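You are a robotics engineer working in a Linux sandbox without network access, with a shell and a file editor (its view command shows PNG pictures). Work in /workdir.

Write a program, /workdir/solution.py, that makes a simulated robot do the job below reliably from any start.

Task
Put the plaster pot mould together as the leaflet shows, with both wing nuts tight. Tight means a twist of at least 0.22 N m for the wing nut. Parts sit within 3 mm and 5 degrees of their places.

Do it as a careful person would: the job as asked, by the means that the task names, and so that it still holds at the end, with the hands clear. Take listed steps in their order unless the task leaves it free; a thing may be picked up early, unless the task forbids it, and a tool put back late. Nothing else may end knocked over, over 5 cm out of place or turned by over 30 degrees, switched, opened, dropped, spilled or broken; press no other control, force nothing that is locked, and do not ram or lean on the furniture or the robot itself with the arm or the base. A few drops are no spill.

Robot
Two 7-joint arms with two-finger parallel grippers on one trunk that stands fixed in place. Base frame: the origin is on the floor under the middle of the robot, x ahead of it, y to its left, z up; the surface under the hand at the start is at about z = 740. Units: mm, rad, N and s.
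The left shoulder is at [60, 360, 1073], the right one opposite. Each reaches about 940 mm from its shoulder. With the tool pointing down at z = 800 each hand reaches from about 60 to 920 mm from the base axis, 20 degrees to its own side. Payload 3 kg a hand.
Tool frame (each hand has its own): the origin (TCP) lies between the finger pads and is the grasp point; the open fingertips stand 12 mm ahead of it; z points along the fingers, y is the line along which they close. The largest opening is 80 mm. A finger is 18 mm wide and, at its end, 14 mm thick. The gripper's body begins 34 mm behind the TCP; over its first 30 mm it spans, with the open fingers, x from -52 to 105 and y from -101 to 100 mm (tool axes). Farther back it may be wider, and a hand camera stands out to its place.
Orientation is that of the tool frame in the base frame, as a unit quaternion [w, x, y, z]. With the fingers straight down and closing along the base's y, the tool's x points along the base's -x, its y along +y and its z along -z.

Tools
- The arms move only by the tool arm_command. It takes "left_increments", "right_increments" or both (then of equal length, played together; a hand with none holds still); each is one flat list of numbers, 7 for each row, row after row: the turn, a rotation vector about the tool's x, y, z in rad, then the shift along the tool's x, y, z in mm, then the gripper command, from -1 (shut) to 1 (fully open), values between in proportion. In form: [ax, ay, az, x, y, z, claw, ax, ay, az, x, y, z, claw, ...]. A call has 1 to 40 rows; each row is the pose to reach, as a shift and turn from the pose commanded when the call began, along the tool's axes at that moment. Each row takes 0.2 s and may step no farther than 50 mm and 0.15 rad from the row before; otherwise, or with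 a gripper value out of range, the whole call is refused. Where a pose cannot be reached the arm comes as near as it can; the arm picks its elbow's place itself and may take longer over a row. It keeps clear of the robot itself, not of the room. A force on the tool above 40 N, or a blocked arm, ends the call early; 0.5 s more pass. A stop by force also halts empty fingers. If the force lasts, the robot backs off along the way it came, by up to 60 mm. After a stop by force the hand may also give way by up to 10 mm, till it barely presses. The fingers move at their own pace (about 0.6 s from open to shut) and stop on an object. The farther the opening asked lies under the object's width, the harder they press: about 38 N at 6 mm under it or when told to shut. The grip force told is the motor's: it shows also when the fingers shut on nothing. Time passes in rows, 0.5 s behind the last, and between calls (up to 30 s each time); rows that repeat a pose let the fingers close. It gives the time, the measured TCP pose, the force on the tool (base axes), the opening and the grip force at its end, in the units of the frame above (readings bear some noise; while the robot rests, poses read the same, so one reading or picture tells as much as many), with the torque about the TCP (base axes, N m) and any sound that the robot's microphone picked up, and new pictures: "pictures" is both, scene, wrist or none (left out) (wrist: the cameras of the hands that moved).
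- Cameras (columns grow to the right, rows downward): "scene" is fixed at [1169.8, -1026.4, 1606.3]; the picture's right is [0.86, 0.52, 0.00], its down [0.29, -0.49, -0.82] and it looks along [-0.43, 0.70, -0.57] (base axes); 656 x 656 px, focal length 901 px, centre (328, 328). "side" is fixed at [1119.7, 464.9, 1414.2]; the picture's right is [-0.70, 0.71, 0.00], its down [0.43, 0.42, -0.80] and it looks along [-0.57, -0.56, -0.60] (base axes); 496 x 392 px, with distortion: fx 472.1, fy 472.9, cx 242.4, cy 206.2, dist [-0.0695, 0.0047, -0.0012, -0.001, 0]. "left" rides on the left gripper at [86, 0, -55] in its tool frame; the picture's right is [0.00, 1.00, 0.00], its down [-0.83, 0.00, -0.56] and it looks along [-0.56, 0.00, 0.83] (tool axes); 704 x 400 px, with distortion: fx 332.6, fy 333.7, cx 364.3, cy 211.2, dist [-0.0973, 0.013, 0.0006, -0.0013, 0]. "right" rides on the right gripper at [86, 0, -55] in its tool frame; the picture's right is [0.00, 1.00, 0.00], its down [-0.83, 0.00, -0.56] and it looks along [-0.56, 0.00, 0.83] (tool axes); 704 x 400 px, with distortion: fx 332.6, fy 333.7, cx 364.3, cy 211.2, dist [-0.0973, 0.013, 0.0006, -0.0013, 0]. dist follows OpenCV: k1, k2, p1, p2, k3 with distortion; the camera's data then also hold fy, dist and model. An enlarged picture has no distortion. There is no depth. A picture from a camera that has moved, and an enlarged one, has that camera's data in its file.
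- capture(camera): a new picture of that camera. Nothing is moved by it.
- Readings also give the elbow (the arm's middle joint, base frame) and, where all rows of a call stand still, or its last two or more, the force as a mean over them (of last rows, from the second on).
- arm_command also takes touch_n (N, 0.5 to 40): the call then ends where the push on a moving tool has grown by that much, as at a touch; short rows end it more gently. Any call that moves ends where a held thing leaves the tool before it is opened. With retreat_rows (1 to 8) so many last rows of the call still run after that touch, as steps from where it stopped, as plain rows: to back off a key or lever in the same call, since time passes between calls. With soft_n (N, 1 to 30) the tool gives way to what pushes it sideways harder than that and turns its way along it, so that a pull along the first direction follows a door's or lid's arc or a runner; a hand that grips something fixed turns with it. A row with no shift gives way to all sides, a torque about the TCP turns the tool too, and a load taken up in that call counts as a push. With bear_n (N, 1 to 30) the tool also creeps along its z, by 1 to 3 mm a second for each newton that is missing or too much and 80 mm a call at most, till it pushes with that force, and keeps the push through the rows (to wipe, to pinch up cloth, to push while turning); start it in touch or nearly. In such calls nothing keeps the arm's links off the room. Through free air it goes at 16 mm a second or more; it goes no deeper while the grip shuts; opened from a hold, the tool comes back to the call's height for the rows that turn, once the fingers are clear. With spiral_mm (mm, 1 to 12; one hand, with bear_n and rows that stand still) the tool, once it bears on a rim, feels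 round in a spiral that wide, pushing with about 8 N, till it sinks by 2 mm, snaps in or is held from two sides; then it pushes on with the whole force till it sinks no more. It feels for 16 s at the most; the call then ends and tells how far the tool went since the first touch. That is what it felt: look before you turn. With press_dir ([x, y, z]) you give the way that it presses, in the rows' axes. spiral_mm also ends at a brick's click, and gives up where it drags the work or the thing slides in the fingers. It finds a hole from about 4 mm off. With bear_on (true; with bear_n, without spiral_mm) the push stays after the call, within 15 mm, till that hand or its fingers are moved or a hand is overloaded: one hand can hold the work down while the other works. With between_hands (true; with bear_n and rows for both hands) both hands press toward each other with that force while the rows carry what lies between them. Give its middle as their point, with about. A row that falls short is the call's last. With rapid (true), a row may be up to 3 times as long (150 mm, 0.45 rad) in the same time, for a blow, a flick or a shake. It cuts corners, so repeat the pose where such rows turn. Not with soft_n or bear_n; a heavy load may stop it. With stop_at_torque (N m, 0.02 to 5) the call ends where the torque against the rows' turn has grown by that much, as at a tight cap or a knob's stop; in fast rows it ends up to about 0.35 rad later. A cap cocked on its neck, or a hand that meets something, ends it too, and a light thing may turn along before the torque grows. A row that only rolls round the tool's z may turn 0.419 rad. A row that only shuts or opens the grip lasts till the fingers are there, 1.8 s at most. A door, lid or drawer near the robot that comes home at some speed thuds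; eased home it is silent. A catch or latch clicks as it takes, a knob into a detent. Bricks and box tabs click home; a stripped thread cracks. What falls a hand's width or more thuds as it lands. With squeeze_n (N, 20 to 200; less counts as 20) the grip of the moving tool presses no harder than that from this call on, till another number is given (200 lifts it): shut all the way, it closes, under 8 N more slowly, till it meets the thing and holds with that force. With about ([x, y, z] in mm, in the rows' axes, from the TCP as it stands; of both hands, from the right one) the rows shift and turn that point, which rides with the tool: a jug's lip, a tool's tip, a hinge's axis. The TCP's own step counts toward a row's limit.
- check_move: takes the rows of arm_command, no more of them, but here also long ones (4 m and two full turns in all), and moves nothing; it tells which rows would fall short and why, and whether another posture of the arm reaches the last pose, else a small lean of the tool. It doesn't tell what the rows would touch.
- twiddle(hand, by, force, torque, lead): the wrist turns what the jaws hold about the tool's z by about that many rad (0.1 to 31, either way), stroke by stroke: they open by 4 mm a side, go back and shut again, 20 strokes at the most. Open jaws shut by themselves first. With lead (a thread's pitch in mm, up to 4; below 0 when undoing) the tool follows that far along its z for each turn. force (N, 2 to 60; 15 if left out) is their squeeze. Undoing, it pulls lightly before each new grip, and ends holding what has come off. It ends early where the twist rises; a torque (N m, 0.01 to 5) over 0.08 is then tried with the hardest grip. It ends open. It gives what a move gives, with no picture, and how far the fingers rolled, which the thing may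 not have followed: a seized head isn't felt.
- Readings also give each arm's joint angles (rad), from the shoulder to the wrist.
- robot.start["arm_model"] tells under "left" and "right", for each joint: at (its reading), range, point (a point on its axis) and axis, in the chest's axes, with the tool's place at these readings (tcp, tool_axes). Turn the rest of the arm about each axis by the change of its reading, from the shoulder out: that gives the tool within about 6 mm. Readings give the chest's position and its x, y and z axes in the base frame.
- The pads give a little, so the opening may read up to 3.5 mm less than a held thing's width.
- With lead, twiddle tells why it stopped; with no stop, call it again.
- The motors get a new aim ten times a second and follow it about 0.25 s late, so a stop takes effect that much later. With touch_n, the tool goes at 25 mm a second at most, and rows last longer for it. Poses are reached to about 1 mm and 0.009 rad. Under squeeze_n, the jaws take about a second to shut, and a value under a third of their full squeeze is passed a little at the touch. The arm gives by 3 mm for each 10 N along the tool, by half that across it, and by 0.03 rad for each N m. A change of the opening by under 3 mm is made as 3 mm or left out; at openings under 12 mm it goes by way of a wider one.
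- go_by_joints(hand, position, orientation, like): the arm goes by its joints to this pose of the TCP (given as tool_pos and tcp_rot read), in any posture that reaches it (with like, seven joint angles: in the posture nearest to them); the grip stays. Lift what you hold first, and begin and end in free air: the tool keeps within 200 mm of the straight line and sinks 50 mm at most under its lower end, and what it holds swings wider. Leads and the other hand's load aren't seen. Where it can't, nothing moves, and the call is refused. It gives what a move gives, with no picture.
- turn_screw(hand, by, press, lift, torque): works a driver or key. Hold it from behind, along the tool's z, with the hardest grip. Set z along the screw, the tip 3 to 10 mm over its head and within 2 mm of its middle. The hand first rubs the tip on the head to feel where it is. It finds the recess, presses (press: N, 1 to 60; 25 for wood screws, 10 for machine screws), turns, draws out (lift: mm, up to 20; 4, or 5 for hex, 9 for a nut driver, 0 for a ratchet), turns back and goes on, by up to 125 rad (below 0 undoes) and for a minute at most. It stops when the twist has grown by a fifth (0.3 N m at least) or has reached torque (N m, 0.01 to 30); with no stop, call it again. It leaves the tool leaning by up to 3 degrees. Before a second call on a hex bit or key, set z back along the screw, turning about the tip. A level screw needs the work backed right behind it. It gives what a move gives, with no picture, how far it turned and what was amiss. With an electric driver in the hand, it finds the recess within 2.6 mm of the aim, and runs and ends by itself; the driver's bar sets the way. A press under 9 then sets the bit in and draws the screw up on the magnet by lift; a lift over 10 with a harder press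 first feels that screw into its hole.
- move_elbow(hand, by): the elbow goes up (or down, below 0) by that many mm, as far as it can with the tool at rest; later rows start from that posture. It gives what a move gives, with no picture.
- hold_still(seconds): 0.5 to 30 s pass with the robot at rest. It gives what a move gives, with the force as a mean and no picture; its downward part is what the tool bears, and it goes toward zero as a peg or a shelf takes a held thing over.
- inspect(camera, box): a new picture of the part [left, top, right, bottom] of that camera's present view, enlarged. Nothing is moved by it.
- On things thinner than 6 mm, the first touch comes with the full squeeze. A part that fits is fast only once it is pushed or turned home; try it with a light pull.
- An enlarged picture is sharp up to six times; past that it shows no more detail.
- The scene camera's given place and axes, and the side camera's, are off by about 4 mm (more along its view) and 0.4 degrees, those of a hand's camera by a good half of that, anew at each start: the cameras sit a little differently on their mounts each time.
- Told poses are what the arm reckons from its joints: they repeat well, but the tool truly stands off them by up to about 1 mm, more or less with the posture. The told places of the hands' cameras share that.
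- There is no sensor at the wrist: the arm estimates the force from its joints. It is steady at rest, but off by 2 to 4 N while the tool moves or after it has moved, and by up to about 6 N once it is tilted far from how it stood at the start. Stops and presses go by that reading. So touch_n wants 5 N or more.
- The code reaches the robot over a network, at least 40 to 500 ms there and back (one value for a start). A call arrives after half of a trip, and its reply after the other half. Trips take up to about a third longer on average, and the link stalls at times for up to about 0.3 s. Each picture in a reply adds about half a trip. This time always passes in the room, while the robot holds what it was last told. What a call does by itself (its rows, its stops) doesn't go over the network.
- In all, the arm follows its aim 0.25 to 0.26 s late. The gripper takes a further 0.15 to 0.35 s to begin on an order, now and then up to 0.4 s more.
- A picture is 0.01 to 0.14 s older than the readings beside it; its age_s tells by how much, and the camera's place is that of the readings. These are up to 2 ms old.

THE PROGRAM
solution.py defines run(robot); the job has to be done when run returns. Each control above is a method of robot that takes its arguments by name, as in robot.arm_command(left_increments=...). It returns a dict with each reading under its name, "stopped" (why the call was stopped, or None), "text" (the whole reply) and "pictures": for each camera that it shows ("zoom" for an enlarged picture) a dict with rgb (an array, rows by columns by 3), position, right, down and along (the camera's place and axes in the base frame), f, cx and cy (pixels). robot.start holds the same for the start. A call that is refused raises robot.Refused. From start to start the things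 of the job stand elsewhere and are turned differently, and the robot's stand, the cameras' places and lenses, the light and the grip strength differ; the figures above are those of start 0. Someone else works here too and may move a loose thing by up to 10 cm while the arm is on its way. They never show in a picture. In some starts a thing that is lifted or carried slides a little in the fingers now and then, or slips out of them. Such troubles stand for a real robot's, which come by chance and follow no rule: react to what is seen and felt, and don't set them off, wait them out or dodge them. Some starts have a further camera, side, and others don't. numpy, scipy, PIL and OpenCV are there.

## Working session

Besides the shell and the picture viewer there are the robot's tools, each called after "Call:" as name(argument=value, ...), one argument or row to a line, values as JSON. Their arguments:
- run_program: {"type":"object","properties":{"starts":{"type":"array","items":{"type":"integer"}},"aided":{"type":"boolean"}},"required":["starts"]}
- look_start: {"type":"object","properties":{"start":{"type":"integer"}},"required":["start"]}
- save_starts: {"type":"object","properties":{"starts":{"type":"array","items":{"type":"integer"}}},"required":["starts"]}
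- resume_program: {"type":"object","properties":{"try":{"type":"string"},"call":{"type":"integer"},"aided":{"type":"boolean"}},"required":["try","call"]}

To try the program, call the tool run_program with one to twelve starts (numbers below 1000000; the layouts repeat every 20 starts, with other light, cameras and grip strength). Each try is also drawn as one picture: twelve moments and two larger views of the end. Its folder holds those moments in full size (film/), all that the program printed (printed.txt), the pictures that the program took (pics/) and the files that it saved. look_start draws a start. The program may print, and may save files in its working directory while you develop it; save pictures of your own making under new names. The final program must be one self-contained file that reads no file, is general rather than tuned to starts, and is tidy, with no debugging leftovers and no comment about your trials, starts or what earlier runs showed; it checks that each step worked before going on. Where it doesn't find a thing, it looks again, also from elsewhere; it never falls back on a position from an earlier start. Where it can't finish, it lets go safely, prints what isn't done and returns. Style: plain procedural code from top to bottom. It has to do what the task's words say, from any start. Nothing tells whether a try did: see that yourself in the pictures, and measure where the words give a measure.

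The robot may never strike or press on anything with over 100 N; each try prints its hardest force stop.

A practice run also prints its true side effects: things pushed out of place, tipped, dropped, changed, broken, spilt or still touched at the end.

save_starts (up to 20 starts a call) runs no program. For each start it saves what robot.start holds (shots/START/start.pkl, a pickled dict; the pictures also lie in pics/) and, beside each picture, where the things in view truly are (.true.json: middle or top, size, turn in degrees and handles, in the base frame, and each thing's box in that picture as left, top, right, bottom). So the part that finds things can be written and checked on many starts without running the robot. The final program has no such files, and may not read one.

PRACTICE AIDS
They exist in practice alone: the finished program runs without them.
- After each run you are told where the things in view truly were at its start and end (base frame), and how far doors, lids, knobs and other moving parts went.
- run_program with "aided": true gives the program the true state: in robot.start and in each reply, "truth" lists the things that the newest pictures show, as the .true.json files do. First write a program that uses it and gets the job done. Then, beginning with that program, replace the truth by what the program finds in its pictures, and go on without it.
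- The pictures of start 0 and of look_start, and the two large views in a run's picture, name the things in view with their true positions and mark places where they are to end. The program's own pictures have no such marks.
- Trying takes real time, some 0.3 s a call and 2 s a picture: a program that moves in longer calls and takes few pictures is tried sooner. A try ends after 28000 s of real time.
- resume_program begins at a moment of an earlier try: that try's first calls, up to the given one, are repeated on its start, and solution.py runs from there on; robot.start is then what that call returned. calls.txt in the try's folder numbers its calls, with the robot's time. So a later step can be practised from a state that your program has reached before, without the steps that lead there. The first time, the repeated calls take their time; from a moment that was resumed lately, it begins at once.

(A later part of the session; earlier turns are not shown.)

```bash
cd /workdir; cat src/60_nuts.py; cat exp_pop.py
```

```text
# ---------------------------------------------------------------- the wing nuts

PITCH, THREAD_START, NUT_GRIP, TIGHT = 1.25, 7.5, 14.8, 0.45

# The fingers turn a nut by its wings without clamping it, so that the arm can't jolt the mould: the opening
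# for that, the one that clears the wings, and how far the hand turns from square till the fingers meet the wings.
LOOSE_GRIP, WINGS_FREE, SLACK = 24.0, 56.0, 0.77


def height_of(nut):
    """How high a nut on its stud is above the plate."""
    return nut["place"][2, 3] - NUT_LEVEL


def note_on_stud(nut, pose):
    """Takes a nut's height and turn from a pose, and the rest from its stud."""
    seen = inverse(cell["base"]["pose"]) @ pose
    nut["place"] = shift([np.sign(seen[0, 3]) * STUD_X, 0, seen[2, 3]]) @ turn(Z * yaw_of(seen))
    nut["pose"] = cell["base"]["pose"] @ nut["place"]


def found_on_stud(nut, views):
    """Fits a nut on its stud to views, if need be at any height and turn. Tells whether they show it there."""
    views, stud = [view for view in views if view], shift(-Z * height_of(nut)) @ nut["pose"]
    expected = [nut["pose"] @ turn(Z * lag) for lag in (0, -0.25, 0.25)]
    anyhow = [stud @ shift(Z * height) @ turn(Z * k * np.pi / 12) for height in (1, 4, 7, 10) for k in range(12)]
    fits = []
    for guesses in (expected, anyhow):
        fits += [fit(MODELS["nut"], guess, views, 2.5, spread=(0.3, 0.3, 2, 0.01, 0.01, 0.15)) for guess in guesses]
        pose, quality = max(fits, key=lambda result: result[1])
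        if quality > 0.5:
            break
    note("nut", dict(nut, pose=pose), views, q=quality, n=len(fits), high=pose[2, 3] - stud[2, 3],
         off=pose[:2, 3] - nut["pose"][:2, 3], lag=wrapped(yaw_of(pose) - yaw_of(nut["pose"]), np.pi))
    if quality < 0.4 or np.linalg.norm(pose[:2, 3] - stud[:2, 3]) > 2.5:
        return False
    note_on_stud(nut, pose)
    return True


def see_nut(hand, nut):
    """Measures the height and the turn of a nut on its stud, and where the mould now stands."""
    view = take_view(hand, carry(nut["pose"], box((-36, 36), (-36, 36), (-8, 22))))
    if not refit_mould([view]):
        raise Setback("the mould is no longer where it was")
    if not found_on_stud(nut, [view]):
        raise Setback("a wing nut isn't to be seen on its stud")
    # The mould follows the fingers, so they keep to one axis rather than to each new sighting.
    if "axis" not in nut or np.linalg.norm(nut["axis"] - nut["pose"][:2, 3]) > 2.5:
        nut["axis"] = nut["pose"][:2, 3].copy()


def room_to_turn(hand, tools):
    """About how far the wrist can turn a nut on from each of these tool poses."""
    return HANDED[hand] * rolls_for(hand, tools) + 2.5


def stroke_start(hand, nut):
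    """The tool pose across the nut's boss, a little short of its wings, from which the wrist has room for half a turn."""
    level = nut["pose"][2, 3] + NUT_GRIP - min(height_of(nut), 0)
    tools = [shift([*nut.get("axis", nut["pose"][:2, 3]), level]) @ turn(Z * yaw) @ DOWN
             for yaw in yaw_of(nut["pose"]) - 0.25 + np.array([0, np.pi])]
    return tools[np.abs(room_to_turn(hand, tools) - 3.8).argmin()]


def regrip(hand, nut):
    """Opens the fingers clear of a nut's wings, turns back round it and closes them loosely round its boss."""
    start = stroke_start(hand, nut)
    back = np.subtract(*room_to_turn(hand, [aim_of(hand), start]))
    way = [aim_of(hand)] * 2 + [*straight(aim_of(hand), start @ turn(-Z * back)), *rolled(start @ turn(-Z * back), back), start]
    if play(hand, way + [start] * 2, [WINGS_FREE] * len(way) + [LOOSE_GRIP] * 2) or opening_of(hand) > LOOSE_GRIP + 3:
        note("regrip", hand=hand)
        raise Setback("the fingers missed the wing nut")


def slack_of(hand, nut):
    """How far the hand can still turn before its fingers meet the nut's wings."""
    return SLACK + wrapped(yaw_of(tool_pose(hand) @ DOWN) - yaw_of(nut["pose"]), np.pi)


def push_wings(hand, nut, angle, step=0.4, **options):
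    """Turns a nut on by its wings, by so much at most. Gives the reason for a stop, if there was one."""
    start, slack = tool_pose(hand), slack_of(hand, nut)
    angle = min(angle + slack, room_to_turn(hand, [start])[0])
    poses = rolled(aim_of(hand), angle, step)
    stopped = play(hand, poses, **options)
    turned = max(angle / 2 + wrapped(yaw_of(start @ DOWN) - yaw_of(tool_pose(hand) @ DOWN) - angle / 2) - slack, 0)
    note_on_stud(nut, shift(-Z * PITCH * turned / (2 * np.pi)) @ nut["pose"] @ turn(-Z * turned))
    note("stroke", hand=hand, turned=turned, high=height_of(nut), s=stopped and stopped[-40:], e=tool_pose(hand)[:2, 3] - nut["axis"])
    return stopped


def start_thread(hand, place):
    """Lets the held nut slide onto the tip of a stud between loose fingers, and gives it its first turn."""
    nut, spins = cell["load"], spins_of(place, 24)
    place = spins[np.abs(room_to_turn(hand, [tool_for(cell["base"]["pose"] @ spin) for spin in spins]) - 4.7).argmin()]
    bring_over(hand, place, first=True)
    for _ in range(3):
        bring_over(hand, place)
        if np.linalg.norm((nut["pose"] - cell["base"]["pose"] @ place)[:2, 3]) < 0.8:
            break
    settle_at(hand, tool_for(cell["base"]["pose"] @ place @ shift(APPROACHES["nut"][2])))
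    note("drop", nut, hand=hand, off=(nut["pose"] - cell["base"]["pose"] @ place)[:3, 3])
    cell["load"], nut["hand"] = None, hand
    set_opening(hand, LOOSE_GRIP)
    note_on_stud(nut, cell["base"]["pose"] @ place)
    nut["axis"] = nut["pose"][:2, 3].copy()
    push_wings(hand, nut, 4.0, 0.3)


def run_down(nut, leave=0.6):
    """Turns a nut down its stud till it is so high above the plate, and sees that it follows."""
    hand, stalls = nut["hand"], 0
    see_nut(hand, nut)
    while height_of(nut) > leave + 0.15:
        before = height_of(nut)
        for _ in range(1 if before > 6 else 3):
            left = (height_of(nut) - leave) / PITCH * 2 * np.pi
            if left > 0.5:
                regrip(hand, nut)
                if push_wings(hand, nut, min(left, np.pi)):
                    raise Setback("a wing nut jams on its stud")
        expected = height_of(nut)
        see_nut(hand, nut)
        stalls = stalls + 1 if height_of(nut) - expected > max(0.45, 0.6 * (before - expected)) else 0
        if stalls > 2:
            raise Setback("a wing nut doesn't run down its stud")


def reach_nut(nut):
    """Brings the open fingers down round a nut on its stud."""
    hand = nut["hand"]
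    nut.pop("axis", None)
    travel(hand, shift(Z * 28) @ stroke_start(hand, nut), WINGS_FREE)
    see_nut(hand, nut)
    settle_at(hand, shift(Z * 22) @ stroke_start(hand, nut))
    if press_to(hand, stroke_start(hand, nut), step=5) > 2.5:
        raise Setback("the fingers don't get round the wing nut")
    del nut["axis"]


def tighten(nut):
    """Turns a nut on till its wings bear on the fingers and resist firmly. Gives how far it turned."""
    hand, total = nut["hand"], 0.0
    reach_nut(nut)
    try:
        see_nut(hand, nut)
        for _ in range(14):
            turned, stopped = stroke(hand, nut, 1.3, 0.04, stop_at_torque=TIGHT)
            expected = yaw_of(nut["pose"])
            see_nut(hand, nut)
            lag = wrapped(yaw_of(nut["pose"]) - expected, np.pi)
            total += turned - lag
            note("tighten", hand=hand, total=total, lag=lag)
            if stopped and lag > 0.25:
                probe(hand)
                return total
        raise Setback("a wing nut turns without getting tight")
    finally:
        draw_off(hand, WINGS_FREE)
def tr(r):
    return ' '.join('%s%s/%d'%(NAMES[t['name']][0],tuple(int(c) for c in t['centre']),t['yaw']) for t in r.get('truth') or [] if NAMES.get(t['name']) in('base','nut') and t['centre'][2]>780)
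def curve(nut,steps,**o):
    hand=nut['hand']; reach_nut(nut); see_nut(hand,nut); regrip(hand,nut); out=open('curve.txt','a'); out.write('nut high %.2f %s\n'%(height_of(nut),o))
    cell['robot'].inspect(camera='scene',box=[0,0,656,656])
    y0=yaw_of(tool_pose(hand)@DOWN); sl=slack_of(hand,nut); a=0
    for k,d in enumerate(steps):
        t=aim_of(hand)@turn(Z*d); a+=d
        s=play(hand,rolled(aim_of(hand),d,.05)+[t]*4,**o); r=dict(cell['readings']); h=call('hold_still',seconds=1.0)
        out.write('%.2f %.2f T %.2f %.2f F%s g%.1f %s %s\n'%(a-sl,wrapped(y0-yaw_of(tool_pose(hand)@DOWN))-sl,r[hand+'_wrist_torque'][2],h[hand+'_wrist_torque'][2],force_on(hand),opening_of(hand),tr(h),(s or '')[:30])); out.flush()
        b=[t for t in h.get('truth') or [] if t['name']=='mould base']
        if k==0: b0=b[0]['yaw']; open('keys.txt','w').write(h['text']+'\n'+r['text'])
        if abs(b[0]['yaw']-b0)>4 or h[hand+'_wrist_torque'][2]>.8: break
    note_on_stud(nut,shift(nut['pose'][:3,3])@turn(Z*(yaw_of(tool_pose(hand)@DOWN)+SLACK))); see_nut(hand,nut)
    draw_off(hand,WINGS_FREE)
def run(robot):
    xload(robot,'/workdir/runs/026_start8/state096.pkl')
    for nut in things_of('nut'): persist(screw_on,nut)
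    checkpoint(run,())
    a,b=things_of('nut')
    curve(b,[.1,.1,.2]+[.3]*9); curve(a,[.1,.1,.2]+[.2]*14); curve(b,[.1,.1,.2]+[.1]*20); curve(a,[.1,.1,.2]+[.1]*20)
```

```bash
cd /workdir; cat src/10_geometry.py src/15_models.py src/20_vision.py
```

```text
"""Puts the plaster pot mould together: foot piece, drain pins, side pieces, pouring plate, wing nuts.

Every thing is a model made of convex solids. The hand cameras find its pose by fitting the
model's edges to the pictures; the same models serve to plan grips and paths that touch nothing.
Lengths are in mm, angles in rad, and a pose is a 4 x 4 matrix.
"""
import cv2
import numpy as np
from scipy import ndimage
from scipy.spatial import ConvexHull
from scipy.spatial.transform import Rotation

# ---------------------------------------------------------------- poses

X, Y, Z = np.eye(3)


def turn(vector):
    """The pose that turns about a rotation vector."""
    pose = np.eye(4)
    pose[:3, :3] = cv2.Rodrigues(np.asarray(vector, float))[0]
    return pose


def shift(vector):
    """The pose that shifts by a vector."""
    pose = np.eye(4)
    pose[:3, 3] = vector
    return pose


def inverse(pose):
    back = np.eye(4)
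    back[:3, :3] = pose[:3, :3].T
    back[:3, 3] = -pose[:3, 3] @ pose[:3, :3]
    return back


def carry(pose, points):
    return np.asarray(points, float) @ pose[:3, :3].T + pose[:3, 3]


def rotation_of(pose):
    return Rotation.from_matrix(pose[:3, :3]).as_rotvec()


def angle_between(pose, other):
    return float(np.linalg.norm(rotation_of(inverse(pose) @ other)))


def turn_about(point, vector):
    return shift(point) @ turn(vector) @ shift(-np.asarray(point, float))


def unit(vectors):
    vectors = np.asarray(vectors, float)
    return vectors / (np.linalg.norm(vectors, axis=-1, keepdims=True) + 1e-12)


def turn_onto(start, goal):
    """The rotation vector of the least turn that takes one direction onto another."""
    axis = np.cross(unit(start), unit(goal))
    angle = np.arctan2(np.linalg.norm(axis), unit(start) @ unit(goal))
    if np.linalg.norm(axis) < 1e-9:
        axis = np.cross(start, X if abs(unit(start)[0]) < 0.9 else Y)
    return unit(axis) * angle


def lean_of(pose):
    """The angle between a pose's z axis and the vertical."""
    return float(np.arccos(np.clip(pose[2, 2], -1, 1)))


def yaw_of(poses):
    """How far poses are turned about the vertical, apart from their lean."""
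    return np.arctan2(poses[..., 1, 0] - poses[..., 0, 1], poses[..., 0, 0] + poses[..., 1, 1])


def wrapped(angle, period=2 * np.pi):
    return (angle + period / 2) % period - period / 2


def between(start, goal, share):
    step = inverse(start) @ goal
    return start @ shift(step[:3, 3] * share) @ turn(rotation_of(step) * share)


# ---------------------------------------------------------------- models


def box(xs, ys, zs):
    return np.array([(x, y, z) for x in xs for y in ys for z in zs], float)


def lathe(profile, x=0.0, y=0.0, sides=24):
    """The corners of a round solid about a vertical axis, from (radius, height) pairs."""
    angles = np.arange(sides) * 2 * np.pi / sides
    return np.array([(x + r * np.cos(a), y + r * np.sin(a), z) for r, z in profile for a in angles])


def slab(outline, half_thickness):
    """The corners of an (x, z) outline that is thickened along y."""
    return np.array([(x, y, z) for x, z in outline for y in (-half_thickness, half_thickness)], float)


def hull_edges(corners, spacing):
    """A convex solid's planes, and points on its edges with direction, length and both face normals."""
    hull = ConvexHull(corners)
    planes = np.unique(hull.equations.round(5) + 0.0, axis=0)
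    rows = []
    for face, others in enumerate(hull.neighbors):
        for other in others[others > face]:
            normals = hull.equations[[face, other], :3]
            if normals[0] @ normals[1] < 0.9999:
                a, b = corners[np.intersect1d(hull.simplices[face], hull.simplices[other])]
                length = np.linalg.norm(b - a)
                count = int(np.ceil(length / spacing))
                rows += [[*(a + (b - a) * (i + 0.5) / count), *unit(b - a), length / count, *normals.ravel()]
                         for i in range(count)]
    return planes, np.array(rows)


def face_points(corners, spacing):
    """Points all over the faces of a convex solid."""
    points = []
    for triangle in corners[ConvexHull(corners).simplices]:
        count = int(np.ptp(triangle, axis=0).max() / spacing) + 2
        u, v = np.triu_indices(count + 1)
        points.append(np.column_stack([u, v - u, count - v]) @ triangle / count)
    return np.vstack(points)


def make_model(solids, cuts=(), spacing=3.0):
    """The union of convex solids, less convex cuts, with sample points on its edges and its faces."""
    pieces = [hull_edges(corners, spacing) for corners in [*solids, *cuts]]
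    model = {"planes": np.vstack([planes for planes, _ in pieces]), "solids": len(solids),
             "first": np.cumsum([0] + [len(planes) for planes, _ in pieces[:-1]])}
    kept = []
    for index, (_, rows) in enumerate(pieces):
        crease = (rows[:, 7:10] * rows[:, 10:13]).sum(1) < 0.9
        sideways = np.cross(rows[:, 3:6], rows[:, 7:10])
        around = [distance_to(model, rows[:, :3] + 0.1 * (np.cos(a) * rows[:, 7:10] + np.sin(a) * sideways)) < 0
                  for a in np.arange(0.2, 6.3, np.pi / 4)]
        keep = np.any(around, 0) & ~np.all(around, 0) & (crease | (index < len(solids)))
        kept.append(np.column_stack([rows, crease, np.full(len(rows), index >= len(solids))])[keep])
    rows = np.vstack(kept)
    corners = np.vstack(solids)
    centre = (corners.min(0) + corners.max(0)) / 2
    skin = np.vstack([face_points(solid, spacing) for solid in solids])
    skin = skin[np.unique(np.floor(skin / max(spacing, 2.5)), axis=0, return_index=True)[1]]
    skin = np.vstack([corners, skin[distance_to(model, skin) > -0.5]]).astype(np.float32)
    model.update(points=rows[:, :3], tangents=rows[:, 3:6], lengths=rows[:, 6],
                 normals=rows[:, 7:13].reshape(-1, 2, 3), crease=rows[:, 13] > 0, cut=rows[:, 14] > 0,
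                 corners=corners[ConvexHull(corners).vertices], centre=centre, skin=skin,
                 low=corners.min(0), high=corners.max(0), pieces=solids, cuts=cuts,
                 radius=np.linalg.norm(corners - centre, axis=1).max())
    return model


def piece_distances(model, points):
    heights = points @ model["planes"][:, :3].T + model["planes"][:, 3]
    return np.maximum.reduceat(heights, model["first"], axis=1)


def distance_to(model, points):
    """How far at least each point lies outside the model; negative inside."""
    distance = piece_distances(model, points)
    outside = distance[:, :model["solids"]].min(1)
    if distance.shape[1] > model["solids"]:
        outside = np.maximum(outside, -distance[:, model["solids"]:].min(1))
    return outside


def spans_of(model, points, rays):
    """How far from their points rays enter and leave each piece of the model; all in the model's frame."""
    planes = model["planes"].astype(np.float32)
    speed = np.atleast_2d(rays).astype(np.float32) @ planes[:, :3].T
    speed[np.abs(speed) < 1e-6] = 1e-6
    meet = -(points.astype(np.float32) @ planes[:, :3].T + planes[:, 3]) / speed
    return (np.maximum.reduceat(np.where(speed < 0, meet, 0), model["first"], axis=1).clip(0),
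            np.minimum.reduceat(np.where(speed > 0, meet, 1e4), model["first"], axis=1))


def hidden_by(model, points, eye):
    """Which points the model hides from the eye; all in the model's frame."""
    enter, leave = spans_of(model, points, unit(eye - points))
    leave = np.minimum(leave, np.linalg.norm(eye - points, axis=1)[:, None])
    count = model["solids"]
    depth = (leave[:, :count] - enter[:, :count]).clip(0)
    hollow = (np.minimum(leave[:, :count, None], leave[:, None, count:])
              - np.maximum(enter[:, :count, None], enter[:, None, count:])).clip(0).sum(2)
    return (depth - hollow).max(1) > 0.3


def joined(parts):
    """One model of several that are fixed to one another, each given with its pose."""
    return make_model(*([carry(pose, corners) for model, pose in parts for corners in model[key]] for key in ("pieces", "cuts")))


def make_wire(lines):
    """A model that consists of straight edges alone, all of them taken as visible."""
    model = make_model([box((0, 1), (0, 1), (900, 901))])
    lines = np.array(lines, float)
    spans = np.repeat(lines[:, 1] - lines[:, 0], 12, axis=0)
    shares = np.tile((np.arange(12) + 0.5) / 12, len(lines))[:, None]
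    every = np.ones(len(spans), bool)
    model.update(points=np.repeat(lines[:, 0], 12, axis=0) + spans * shares, tangents=unit(spans),
                 lengths=np.linalg.norm(spans, axis=1) / 12, normals=np.zeros((len(spans), 2, 3)),
                 crease=every, cut=every, centre=np.zeros(3))
    return model


# ---------------------------------------------------------------- the things of the job

BOTH = (-1, 1)
BASE_TOP, FOOT_HEIGHT, SIDE_HEIGHT, PLATE_HEIGHT, BOARD_TOP = 20.0, 22.0, 46.0, 12.0, 9.0
STUD_X, STUD_TOP, CAVITY_X, PIN_NECK = 80.0, 108.0, 24.0, 11.7


def natch(x, y, z):
    return lathe([(5.65, z), (3.8, z + 5.5)], x, y, 16)


def half_cone(x):
    corners = lathe([(13.5, 0), (19, SIDE_HEIGHT)], x)
    return corners[corners[:, 1] > -1e-6]


WING = [(4.3, 1), (13.1, 5.6), (21.3, 14), (21, 19.8), (18.4, 22), (12, 20.8), (7.5, 12)]

# Each model stands upright on its origin, with its length along x. A side piece has its cavities toward -y.
MODELS = {
    "base": make_model(
        [box((-109.5, 109.5), (-69.7, 69.7), (2.5, BASE_TOP - 1))]
        + [lathe(profile, k * STUD_X, 0, sides) for k in BOTH for profile, sides in (
            ([(8, 18), (8, 25)], 6), ([(3.9, 18), (3.9, STUD_TOP - 2.5)], 16), ([(2.9, 100), (2.9, STUD_TOP)], 16))]
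        + [lathe([(4.1, 18), (4.1, 26), (3.4, 27)], k * 46, 0, 16) for k in BOTH]),
    "foot": make_model(
        [box((-58, 58), (-29, 29), (0, FOOT_HEIGHT))] + [natch(i * 49, k * 15.5, FOOT_HEIGHT) for i in BOTH for k in BOTH],
        [lathe(profile, k * CAVITY_X) for k in BOTH for profile in ([(4.3, 8), (4.3, 20.7)], [(4.3, 20.7), (5.5, 22)])]),
    "pin": make_model([lathe([(3.2, 0), (4, 1), (4, PIN_NECK)]), lathe([(6, PIN_NECK), (6, 29), (4.8, 30)])], spacing=1.0),
    "side": make_model([box((-58, 58), (0, 29), (0, SIDE_HEIGHT))] + [natch(k * 49, 15.5, SIDE_HEIGHT) for k in BOTH],
                       [half_cone(k * CAVITY_X) for k in BOTH]),
    "plate": make_model(
        [box((-96, 96), (-29, 29), (0, PLATE_HEIGHT))],
        [lathe([(16.5, 0), (16.5, 12)], k * CAVITY_X) for k in BOTH]
        + [lathe([(6, 0), (6, 12)], i * 49, k * 15.5, 16) for i in BOTH for k in BOTH]
        + [lathe(profile, k * STUD_X, 0, 16) for k in BOTH
           for profile in ([(4.75, 0), (4.75, 10.5)], [(4.75, 10.5), (6.25, 12)])]),
    "nut": make_model([lathe([(9.5, 0), (8, 12)])] + [slab([(k * x, z) for x, z in WING], 1.8) for k in BOTH],
                      [lathe([(4.35, 0), (4.35, 12)])], spacing=1.0),
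    "block board": make_model([box((-100, 100), (-120, 120), (0, BOARD_TOP)), box((-47, 47), (-87, -65), (8, 23))],
                              spacing=5.0),
    "rail board": make_model([box((-110, 110), (-120, 120), (0, BOARD_TOP))]
                             + [box((k * 55 - 6, k * 55 + 6), (40, 110), (8, 21)) for k in BOTH], spacing=5.0),
    "leaflet": make_model([np.array([(x, y, z) for x in (-210, 210) for y, z in ((-96.5, 0), (66, 265), (96.5, 0))])],
                          spacing=10.0),
}

# How many times in a full turn about its own z a thing looks the same.
SPINS = {"base": 2, "foot": 2, "pin": 24, "side": 1, "plate": 2, "nut": 2, "block board": 1, "rail board": 1, "leaflet": 1}

# The hand in its tool frame, and the finger on the +y side when the jaws are shut.
HAND = make_model([
    box((-20, 20), (-103, 101), (-112, -34)), box((-52, -30), (-15, 15), (-82, -46)),
    slab([(75, -65), (96, -50), (110, -72), (89, -85)], 15), slab([(28, -90), (31, -100), (84, -79), (78, -69)], 6),
    lathe([(46, -112), (46, -295)], sides=12), box((-30, 30), (-103, 90), (-153, -112))], spacing=7.0)
FINGER = make_model([
    slab([(k * x, z) for k in BOTH for x, z in ((8.8, -5), (8.8, 10), (6.8, 12.3))], 7.25) + [0, 7.25, 0],
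    np.vstack([box((-9, 9), (8, 15), (-5,)), box((-10.5, 10.5), (17, 26), (-23,))]),
    box((-10.5, 10.5), (12, 26), (-34, -23))], spacing=2.5)

# The edges of that finger that show clearly in its own hand's camera.
FINGER_EDGES = [((8, 1.5, 11.15), (8, 9, 11.35)), ((8, 10, 11.3), (8, 13.5, 11.3)), ((-8.7, 1, -4.45), (-8.7, 7, -4.65)),
                ((8.7, 9.45, -4), (8.7, 9.45, 9)), ((8.7, 14.3, -4), (8.7, 14.3, 8)), ((8, 8, -5), (-7, 8, -5)),
                ((8.7, 8.7, -4.75), (8.7, 15, -4.75))]


def fingers_at(tool, opening):
    return [(FINGER, tool @ side @ shift(Y * opening / 2)) for side in (np.eye(4), np.diag([-1.0, -1, 1, 1]))]


# The steps of the leaflet, each with its part's place on the base.
SIDE_LEVEL = BASE_TOP + FOOT_HEIGHT
PLATE_LEVEL = SIDE_LEVEL + SIDE_HEIGHT
NUT_LEVEL = PLATE_LEVEL + PLATE_HEIGHT
PLACES = {"foot": [shift(Z * BASE_TOP)],
          "pin": [shift([k * CAVITY_X, 0, SIDE_LEVEL - PIN_NECK]) for k in BOTH],
          "side": [shift(Z * SIDE_LEVEL) @ turn(Z * yaw) for yaw in (0, np.pi)],
          "plate": [shift(Z * PLATE_LEVEL)],
          "nut": [shift([k * STUD_X, 0, NUT_LEVEL]) for k in BOTH]}


# ---------------------------------------------------------------- fitting models to pictures


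def make_view(picture, camera):
    """A picture without distortion, made ready for fitting; camera is its pose."""
    smooth = cv2.GaussianBlur(picture["rgb"].astype(np.float32), (0, 0), 0.9)
    red, green, blue = cv2.split(np.log(smooth + 8))
    return {"rgb": picture["rgb"], "smooth": smooth, "tint": np.dstack([red - green, blue - green, green]),
            "camera": camera, "f": picture["f"], "middle": np.array([picture["cx"], picture["cy"]]) - 0.5,
            "size": np.array(smooth.shape[1::-1]), "blinds": []}


def pixels_of(view, points):
    local = carry(inverse(view["camera"]), points)
    return view["middle"] + view["f"] * local[..., :2] / np.maximum(local[..., 2:], 1.0)


def inside(view, pixels, margin=3):
    return ((pixels > margin) & (pixels < view["size"] - 1 - margin)).all(-1)


def point_under(view, pixels, height):
    """Where the rays through pixels meet a level plane."""
    flat = (np.asarray(pixels, float) - view["middle"]) / view["f"]
    rays = np.concatenate([flat, np.ones(flat.shape[:-1] + (1,))], -1) @ view["camera"][:3, :3].T
    eye = view["camera"][:3, 3]
    return eye + rays * (height - eye[2]) / np.minimum(rays[..., 2:], -1e-3)


def edges_in_view(model, pose, view, others=(), most=500):
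    """The model's edge points that the view shows: points, pixels, normals in the picture, lengths in pixels."""
    eye = view["camera"][:3, 3]
    local_eye = carry(inverse(pose), eye)
    facing = np.einsum("nij,nj->ni", model["normals"], local_eye - model["points"]) > 0
    chosen = np.flatnonzero(np.where(model["crease"], facing.any(1) | model["cut"], facing[:, 0] != facing[:, 1]))
    chosen = chosen[inside(view, pixels_of(view, carry(pose, model["points"][chosen])))]
    stride = max(1, len(chosen) // most)
    chosen = chosen[::stride]
    chosen = chosen[~hidden_by(model, model["points"][chosen], local_eye)]
    for other, other_pose in [*others, *view["blinds"]]:
        back = inverse(other_pose)
        chosen = chosen[~hidden_by(other, carry(back @ pose, model["points"][chosen]), carry(back, eye))]
    points = carry(pose, model["points"][chosen])
    pixels = pixels_of(view, points)
    along = (pixels_of(view, points + 0.1 * model["tangents"][chosen] @ pose[:3, :3].T) - pixels) * 10
    lengths = np.linalg.norm(along, axis=1) * model["lengths"][chosen] * stride
    return points, pixels, unit(along[:, ::-1] * [1, -1]), lengths


def edge_profiles(view, pixels, normals, reach):
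    """The strength of edges that run along the model's, at whole pixels from -reach to reach across them."""
    across = np.arange(-reach - 1, reach + 2)[None, :, None] * normals[:, None]
    along = normals[:, None, ::-1] * [1, -1]
    strips = []
    for step in (-2, 0, 2):
        grid = (pixels[:, None] + across + step * along).astype(np.float32)
        strips.append(cv2.remap(view["smooth"], grid, None, cv2.INTER_LINEAR, borderMode=cv2.BORDER_REPLICATE))
    mean = sum(strips) / 3
    rise = np.linalg.norm(mean[:, 2:] - mean[:, :-2], axis=2) / 2
    drift = np.linalg.norm(strips[2] - strips[0], axis=2)[:, 1:-1] / 4
    return rise, drift


def edge_peaks(view, pixels, normals, reach):
    """For each edge point the offsets of the picture's edges near it, and how credible each one is."""
    rise, drift = edge_profiles(view, pixels, normals, reach + 1)
    before, here, after = rise[:, :-2], rise[:, 1:-1], rise[:, 2:]
    peak = (here >= before) & (here > after)
    offsets = np.arange(-reach, reach + 1) + np.where(peak, (after - before) / (4 * here - 2 * before - 2 * after + 1e-6), 0)
    aligned = here ** 2 / (here ** 2 + 4 * drift[:, 1:-1] ** 2 + 1e-6)
    return offsets, peak * aligned * here ** 2 / (here ** 2 + 3.0 ** 2)


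def fit(model, pose, views, reach, others=(), spread=(20, 20, 20, 0.5, 0.5, 0.5), prior=None):
    """Moves a model till its edges lie on those of the views.

    reach is how many mm off the pose may be. spread tells how far the result may plausibly lie from
    the prior (the given pose if none), along and about the base axes. Gives the pose and its support.
    """
    prior = pose if prior is None else prior
    stiffness = np.diag(1 / np.square(spread))
    while True:
        centre = carry(pose, model["centre"])
        terms, widest = [], 0
        for view in views:
            points, pixels, normals, lengths = edges_in_view(model, pose, view, others)
            if len(points) < 4:
                continue
            local = carry(inverse(view["camera"]), points)
            scale = view["f"] / local[:, 2:]
            pull = np.column_stack([normals, -(normals * local[:, :2] / local[:, 2:]).sum(1)]) * scale
            pull = pull @ view["camera"][:3, :3].T
            width = float(np.clip(reach * np.median(scale), 3, 60))
            widest = max(widest, width)
            terms.append((np.hstack([pull, np.cross(points - centre, pull)]), np.minimum(lengths, 25) / 25, width,
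                          *edge_peaks(view, pixels, normals, int(np.ceil(width)))))
        if not terms:
            return pose, 0.0
        off = np.concatenate([centre - carry(prior, model["centre"]), rotation_of(pose @ inverse(prior))])
        step = np.zeros(6)
        for narrowing in (0.7, 0.6, 0.5, 0.4, 0.33):
            normal_matrix, right_side = stiffness.copy(), -stiffness @ off
            for jacobian, weights, width, offsets, credit in terms:
                sigma = width * narrowing
                likely = credit * np.exp(-0.5 * ((offsets - (jacobian @ step)[:, None]) / sigma) ** 2)
                best = np.arange(len(likely)), likely.argmax(1)
                weighted = jacobian.T * (weights * likely[best] / sigma ** 2)
                normal_matrix += weighted @ jacobian
                right_side += weighted @ offsets[best]
            step = np.linalg.solve(normal_matrix, right_side)
        pose = shift(step[:3]) @ turn_about(centre, step[3:]) @ pose
        if widest <= 3:
            return pose, support(model, pose, views, others)
        reach *= 0.55


def support(model, pose, views, others=()):
    """The share of the model's visible edges, 0 to 1, on which the views show an edge."""
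    found = total = 0.0
    for view in views:
        _, pixels, normals, lengths = edges_in_view(model, pose, view, others)
        if len(pixels):
            offsets, credit = edge_peaks(view, pixels, normals, 3)
            found += lengths @ (credit * np.exp(-0.5 * (offsets / 1.3) ** 2)).max(1)
            total += lengths.sum()
    return found / (total + 20)
```

```bash
cd /workdir; cat src/30_robot.py src/35_map.py
```

```text
# ---------------------------------------------------------------- the robot

HANDS = ("left", "right")
DOWN = np.diag([-1.0, 1, -1, 1])
cell = {}


class Setback(Exception):
    """A step didn't go as planned; it can be tried again after a fresh look."""


class Unfinished(Exception):
    """The job can't be finished."""


def call(control, **arguments):
    """Runs one of the robot's controls and keeps its readings."""
    reply = getattr(cell["robot"], control)(**arguments)
    cell["readings"].update(reply)
    return reply


def tool_pose(hand):
    w, x, y, z = cell["readings"][hand + "_tcp_rot"]
    pose = shift(cell["readings"][hand + "_tool_pos"])
    pose[:3, :3] = Rotation.from_quat([x, y, z, w]).as_matrix()
    return pose


def opening_of(hand):
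    return cell["readings"][hand + "_finger_gap"]


def force_on(hand):
    return np.array(cell["readings"][hand + "_wrist_force"])


def aim_of(hand):
    """The pose that the arm is trying to hold; the tool comes to rest a few tenths of a millimetre off it."""
    return cell["aim"][hand]


def update_aim(hand, poses, stopped):
    """After a move through these poses, weighs where the tool was sent against where it is."""
    here, goal = tool_pose(hand), poses[-1]
    far, off = (np.linalg.norm(pose[:3, 3] - goal[:3, 3]) for pose in (aim_of(hand), here))
    steady = not stopped and far < 60 and (off < 1.5 or angle_between(aim_of(hand), goal) > 0.5)
    cell["aim"][hand] = between(goal, here, 0.35) if steady else here


def rows_through(hand, poses, openings):
    """The rows that lead from where the tool is through these poses."""
    steps = [inverse(aim_of(hand)) @ pose for pose in poses]
    return [float(n) for step, opening in zip(steps, openings)
            for n in (*rotation_of(step), *step[:3, 3], np.clip(opening / 40 - 1, -1, 1))]


def follow_load(hand):
    """Lets the part that a hand holds go where the hand is, as long as the fingers still feel it."""
    load = cell["load"]
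    load["pose"] = tool_pose(hand) @ cell["grasp"]
    if opening_of(hand) < cell["move"]["width"] - 6:
        cell["load"] = None
        load["pose"] = standing(load["kind"], 0 * X, [*middle_of(load)[:2], TABLE], 0)
        raise Setback(f"the {load['kind']} slipped out of the fingers")


def play(hand, poses, openings=None, **options):
    """Takes the tool through the poses, one to a row, with an opening for each or the grip left as it is.

    Gives the reason for a stop, if there was one.
    """
    openings = [cell["opening"][hand]] * len(poses) if openings is None else openings
    cell["opening"][hand] = openings[-1]
    for first in range(0, len(poses), 40):
        rows = rows_through(hand, poses[first:first + 40], openings[first:first + 40])
        stopped = call("arm_command", **{hand + "_increments": rows}, **options)["stopped"]
        update_aim(hand, poses[first:first + 40], stopped)
        if cell["load"]:
            follow_load(hand)
        if stopped:
            return stopped
    return None


def straight(start, goal, step=30.0, turn_step=0.12):
    """Poses on the straight way from start to goal, no farther apart than the steps."""
    change = inverse(start) @ goal
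    count = int(np.ceil(max(np.linalg.norm(change[:3, 3]) / step, np.linalg.norm(rotation_of(change)) / turn_step, 1e-3)))
    return [between(start, goal, (i + 1) / count) for i in range(count)]


def glide(hand, goal, step=30.0, rest=1, **options):
    return play(hand, straight(aim_of(hand), goal, step) + [goal] * rest, **options)


def rolled(start, angle, step=0.4):
    """Poses that turn the tool about its own z."""
    count = int(np.ceil(abs(angle) / step + 1e-6))
    return [start @ turn(Z * angle * (i + 1) / count) for i in range(count)]


def settle_at(hand, goal):
    """Goes to a pose close by and takes out what the arm is left off it."""
    for _ in range(3):
        if glide(hand, goal, step=12):
            raise Setback("the hand met something on its way")
        off = goal[:3, 3] - tool_pose(hand)[:3, 3]
        if np.linalg.norm(off * [1, 1, 0.3]) < 0.55 and angle_between(tool_pose(hand), goal) < 0.008:
            break


def press_to(hand, goal, force=7.0, step=3.0):
    """Moves gently till the goal or a touch. Gives how far short of the goal the tool is."""
    for _ in range(5):
        before = tool_pose(hand)
        stopped = glide(hand, goal, step, touch_n=force)
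        if not stopped or np.linalg.norm(tool_pose(hand)[:3, 3] - before[:3, 3]) < 1.0:
            break
    return np.linalg.norm(tool_pose(hand)[:3, 3] - goal[:3, 3])


def set_opening(hand, opening):
    play(hand, [aim_of(hand)] * 2, [opening] * 2)


def take_view(hand, points, margin=4.0):
    """An enlarged picture from the hand's camera that shows these points; None if they are out of its sight."""
    lens = cell["robot"].start["pictures"][hand]
    height, width = lens["rgb"].shape[:2]
    tool = tool_pose(hand)
    camera = tool @ cell["mount"][hand]
    local = carry(inverse(camera), points)
    local = local[local[:, 2] > 15]
    if not len(local):
        return None
    flat = np.clip(local[:, :2] / local[:, 2:], -1.3, 1.3)
    k1, k2 = lens.get("dist", (0, 0))[:2]
    square = (flat ** 2).sum(1, keepdims=True)
    pixels = [lens["cx"], lens["cy"]] + lens["f"] * flat * (1 + k1 * square + k2 * square ** 2)
    border = margin * lens["f"] / np.median(local[:, 2])
    low, high = np.maximum(pixels.min(0) - border, 0), np.minimum(pixels.max(0) + border, [width, height])
    if (high - low < 8).any():
        return None
    half = np.array([width, height]) / 2 * max(1 / 6, *((high - low) / [width, height]))
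    middle = np.clip((low + high) / 2, half, [width, height] - half)
    reply = call("inspect", camera=hand, box=[float(n) for n in (*(middle - half), *(middle + half))])
    view = make_view(reply["pictures"]["zoom"], camera)
    view.update(hand=hand, blinds=fingers_at(tool, opening_of(hand)))
    return view


def told_mount(hand):
    """The camera's pose in the tool frame as the robot tells it at the start."""
    lens = cell["robot"].start["pictures"][hand]
    camera = shift(lens["position"])
    camera[:3, :3] = Rotation.from_matrix(np.column_stack([lens["right"], lens["down"], lens["along"]])).as_matrix()
    return inverse(tool_pose(hand)) @ camera


def calibrate_camera(hand):
    """Finds how the camera really sits on the hand from where it sees the open fingers. Tells whether it could."""
    tool = tool_pose(hand)
    views = [take_view(hand, carry(tool, box((-9, 9), (k * 40, k * 55), (-5, 12))), margin=6) for k in BOTH]
    for view in views:
        view["camera"], view["blinds"] = cell["mount"][hand], []
    edges = make_wire([[(x, k * (opening_of(hand) / 2 + y), z) for x, y, z in line] for k in BOTH for line in FINGER_EDGES])
    spread = (2, 2, 2, 0.003, 0.003, 0.003)
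    fits = [fit(edges, shift([x, y, z]), views, 2.0, spread=spread, prior=np.eye(4))
            for x in (-3, 0, 3) for y in (-1.5, 1.5) for z in (-3, 0, 3)]
    seen, quality = max(fits, key=lambda result: result[1])
    if quality > 0.5:
        cell["mount"][hand] = inverse(seen) @ cell["mount"][hand]
    note("calibrate", q=quality)
    return quality > 0.5


# ---------------------------------------------------------------- the map of heights

TABLE = 740.0
MAP_CORNER, MAP_SIZE = np.array([150, -900]), np.array([1000, 1800])
MARGINS = (1, 2, 4, 7, 12)


def tops_of(thing):
    """The map's cells, a millimetre each, that a thing covers, and the height of its top in each."""
    if thing.get("mapped") is not thing["pose"]:
        model, back = MODELS[thing["kind"]], inverse(thing["pose"])
        corners = carry(thing["pose"], model["corners"])[:, :2] - MAP_CORNER
        low, high = (np.clip(ends, 0, MAP_SIZE).astype(int) for ends in (corners.min(0), corners.max(0) + 2))
        cells = np.mgrid[low[0]:high[0], low[1]:high[1]].reshape(2, -1).T
        above = carry(back, np.column_stack([cells + MAP_CORNER, np.full(len(cells), 1100.0)]))
        enter, leave = spans_of(model, above, -back[:3, 2])
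        depth = np.where(leave > enter, enter, 1e3)[:, :model["solids"]].min(1)
        for cut in range(enter.shape[1] - 1, model["solids"] - 1, -1):
            depth = np.where((enter[:, cut] < depth + 0.1) & (leave[:, cut] > depth), leave[:, cut], depth)
        depth[depth > np.where(leave > enter, leave, 0)[:, :model["solids"]].max(1) - 0.1] = 1e3
        thing.update(mapped=thing["pose"], cells=tuple(cells.T), tops=1100.0 - depth)
    return thing["cells"], thing["tops"]


def heights_of(things):
    """The height in each cell of the table with these things and the clutter on it."""
    heights = cell["clutter"].copy()
    for thing in things:
        cells, tops = tops_of(thing)
        heights[cells] = np.maximum(heights[cells], tops)
    return heights


def height_maps(without=None):
    """For each margin the height of the highest thing within that margin of each cell."""
    heights = heights_of([thing for thing in cell["things"] if thing is not without])
    maps = {0: heights}
    for margin in range(1, MARGINS[-1] + 1):
        heights = cv2.dilate(heights, cv2.getStructuringElement((cv2.MORPH_RECT, cv2.MORPH_CROSS)[margin % 2], (3, 3)))
        if margin in MARGINS:
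            maps[margin] = heights
    return maps


def cells_under(points):
    return tuple((points[..., k] - np.float32(MAP_CORNER[k] - 0.5)).astype(np.int32).clip(0, MAP_SIZE[k] - 1) for k in range(2))


def gaps_under(points, maps, margins):
    """For each margin and each set of points: how high the set is above the map at the least."""
    rows, columns = cells_under(points)
    index = rows * int(MAP_SIZE[1]) + columns
    return np.array([(points[..., 2] - maps[margin].ravel()[index]).min(-1) for margin in margins])


def spread_over(poses, points):
    """The points as each of many poses carries them."""
    poses = poses.astype(np.float32)
    return points.astype(np.float32) @ poses[:, :3, :3].transpose(0, 2, 1) + poses[:, None, :3, 3]


def finger_points(tools, openings):
    one = FINGER["skin"]
    apart = (tools[:, :3, 1] * np.reshape(openings, (-1, 1)) / 2).astype(np.float32)[:, None]
    return np.hstack([spread_over(tools, one) + apart, spread_over(tools, one * [-1, -1, 1]) - apart])


# ---------------------------------------------------------------- what the arms can do

SHOULDERS = {"left": np.array([60.0, 360, 1073]), "right": np.array([60.0, -360, 1073])}
HANDED = {"left": 1, "right": -1}
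UPPER_ARM, FOREARM, CRANK, ROLL_MIDDLE = 327.0, 393.0, 0.21, -0.785
ARM_RING = lathe([(62, 0), (44, -44), (1, -62)], sides=8)


def across(vectors, axes):
    """The directions of vectors once their share along the axes is taken out."""
    return unit(vectors - axes * (vectors * axes).sum(-1, keepdims=True))


def postures_for(hand, tools):
    """About how the arm stands at each tool pose with its elbow up.

    Gives where the wrist and the elbow are, how far the arm is stretched, how far the tool is bent in from the forearm,
    how far the last joint is from the middle of its range, and how much a sideways lean of the tool adds to that.
    """
    along = tools[:, :3, 2]
    behind = tools[:, :3, 3] - 207 * along
    outward = unit((behind - SHOULDERS[hand]) * [1, 1, 0])
    wrists = behind - 88 * across(outward, along)
    stretch = np.linalg.norm(SHOULDERS[hand] - wrists, axis=1)
    toward = unit(SHOULDERS[hand] - wrists)
    rise = np.arccos(np.clip((stretch ** 2 + FOREARM ** 2 - UPPER_ARM ** 2) / (2 * stretch * FOREARM), -1, 1))
    elbows = wrists + FOREARM * (toward * np.cos(rise)[:, None] + across(Z, toward) * np.sin(rise)[:, None])
    bend = np.arccos(toward[:, 2]) - rise - CRANK - np.arctan2((along * outward).sum(1), -along[:, 2])
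    yaws = yaw_of(tools @ DOWN) - np.arctan2(outward[:, 1], outward[:, 0])
    return {"wrist": wrists, "elbow": elbows, "stretch": stretch, "bend": bend,
            "roll": wrapped(HANDED[hand] * yaws - ROLL_MIDDLE),
            "twist": 0.8 * HANDED[hand] * np.arctan2(np.cross(outward, along)[:, 2], bend.clip(0) + 0.1)}


def arm_points(hand, tools):
    """Points on the underside of the wrist and the forearm."""
    arm = postures_for(hand, tools)
    middles = np.linspace(arm["wrist"], arm["elbow"], 12, axis=1)
    return (middles[:, :, None] + ARM_RING).reshape(len(tools), -1, 3).astype(np.float32)


def rolls_for(hand, tools):
    return postures_for(hand, np.array(tools))["roll"]


def effort_of(hand, tools):
    """How awkward each tool pose is for the arm; infinite where it is out of reach."""
    effort, steep = np.full(len(tools), np.inf), tools[:, 2, 2] < -np.cos(1.2)
    arm, lean = postures_for(hand, tools[steep]), np.arccos(np.minimum(-tools[steep, 2, 2], 1))
    stretch, bend, roll = arm["stretch"], arm["bend"], np.abs(arm["roll"] + arm["twist"])
    strains = [lean / 0.6, (lean - 0.85) / 0.15, (stretch - 640) / 40, (roll - 1.5) / 0.7, -bend / 0.15, arm["twist"] ** 2]
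    possible = (stretch < 708) & (stretch > 280) & (roll < 2.6) & (np.abs(arm["roll"]) < 2.6) & (bend > -0.35)
    effort[steep] = np.where(possible, stretch / 700 + np.square(np.clip(strains, 0, None)).sum(0), np.inf)
    return effort


def crowding_of(hand, tools, widths, maps, slack=4.5):
    """How near the hand comes to other things at each tool pose and above it; infinite where it would touch."""
    crowding = np.zeros(len(tools))
    for first in range(0, len(tools), 200):
        some = slice(first, first + 200)
        fingers = np.hstack([finger_points(tools[some], widths[some] + 2 * gap) for gap in (0.5, slack)])
        body = np.hstack([spread_over(tools[some], HAND["skin"]), arm_points(hand, tools[some])])
        tight = np.vstack([gaps_under(fingers, maps, (1, 2, 4)) < np.array([[0.8], [1.2], [1.6]]),
                           gaps_under(body, maps, (4, 7, 12)) < np.array([[4], [7], [12]])])
        crowding[some] = np.where(tight[0] | tight[3], np.inf, np.array([0, 2.0, 1.0, 0, 2.0, 1.0]) @ tight)
    return crowding


def sweep(hand, start, goal, step=35.0, turn_step=0.13):
    """Poses from start to goal in a straight line, turning the way round that the wrist allows."""
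    ends = np.array([start, goal])
    reach = ends[:, :2, 3] - SHOULDERS[hand][:2]
    roughly = np.arctan2(reach[:, 1], reach[:, 0]) + HANDED[hand] * (rolls_for(hand, ends) + ROLL_MIDDLE)
    yaws = roughly + wrapped(yaw_of(ends @ DOWN) - roughly)
    tilts = np.array([turn_onto(-Z, end[:3, 2]) for end in ends])
    turning = abs(yaws[1] - yaws[0]) + np.linalg.norm(tilts[1] - tilts[0])
    count = int(np.ceil(max(np.linalg.norm(goal[:3, 3] - start[:3, 3]) / step, turning / turn_step, 1)))
    shares = [np.array([1 - share, share]) for share in np.linspace(0, 1, count + 1)]
    return np.array([shift(both @ ends[:, :3, 3]) @ turn(both @ tilts) @ turn(Z * (both @ yaws)) @ DOWN for both in shares])


def lifts_for(hand, tools, opening, load, maps):
    """How far each tool pose must be raised for the hand and its load to pass well over everything."""
    points = [spread_over(tools, HAND["skin"]), arm_points(hand, tools), finger_points(tools, opening)]
    if load is not None:
        points.append(spread_over(tools, load))
    return (cell["headroom"] - gaps_under(np.hstack(points), maps, (12,))[0]).clip(0)


def route(hand, start, goal, opening, load, maps):
    """Poses that go straight up from start, and poses that go on over everything and straight down to goal."""
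    ends = np.array([start, goal])
    ends[:, 2, 3] += lifts_for(hand, ends, opening, load, maps)
    way = sweep(hand, *ends)
    fine = np.array([between(a, b, share) for a, b in zip(way, way[1:]) for share in (0, 0.33, 0.67)])
    lifts = lifts_for(hand, fine, opening, load, maps)
    way[:, 2, 3] = np.maximum(way[:, 2, 3], (fine[:, 2, 3] + lifts)[lifts > 0].max(initial=0))
    return straight(start, way[0]), [*way[1:], *straight(way[-1], goal), goal]


def within_reach(hand, tools):
    """Asks the robot whether the hand can come down to each of these poses in turn."""
    make_way(hand)
    way = [aim_of(hand)]
    for tool in tools:
        over = shift(Z * 100) @ tool
        way += [*sweep(hand, way[-1], over, 200, 0.7)[1:], tool, over]
    try:
        reply = cell["robot"].check_move(**{hand + "_increments": rows_through(hand, way[1:-1], [80] * len(way))})
    except cell["robot"].Refused:
        return False
    return hand + " hand would fall short" not in reply
```

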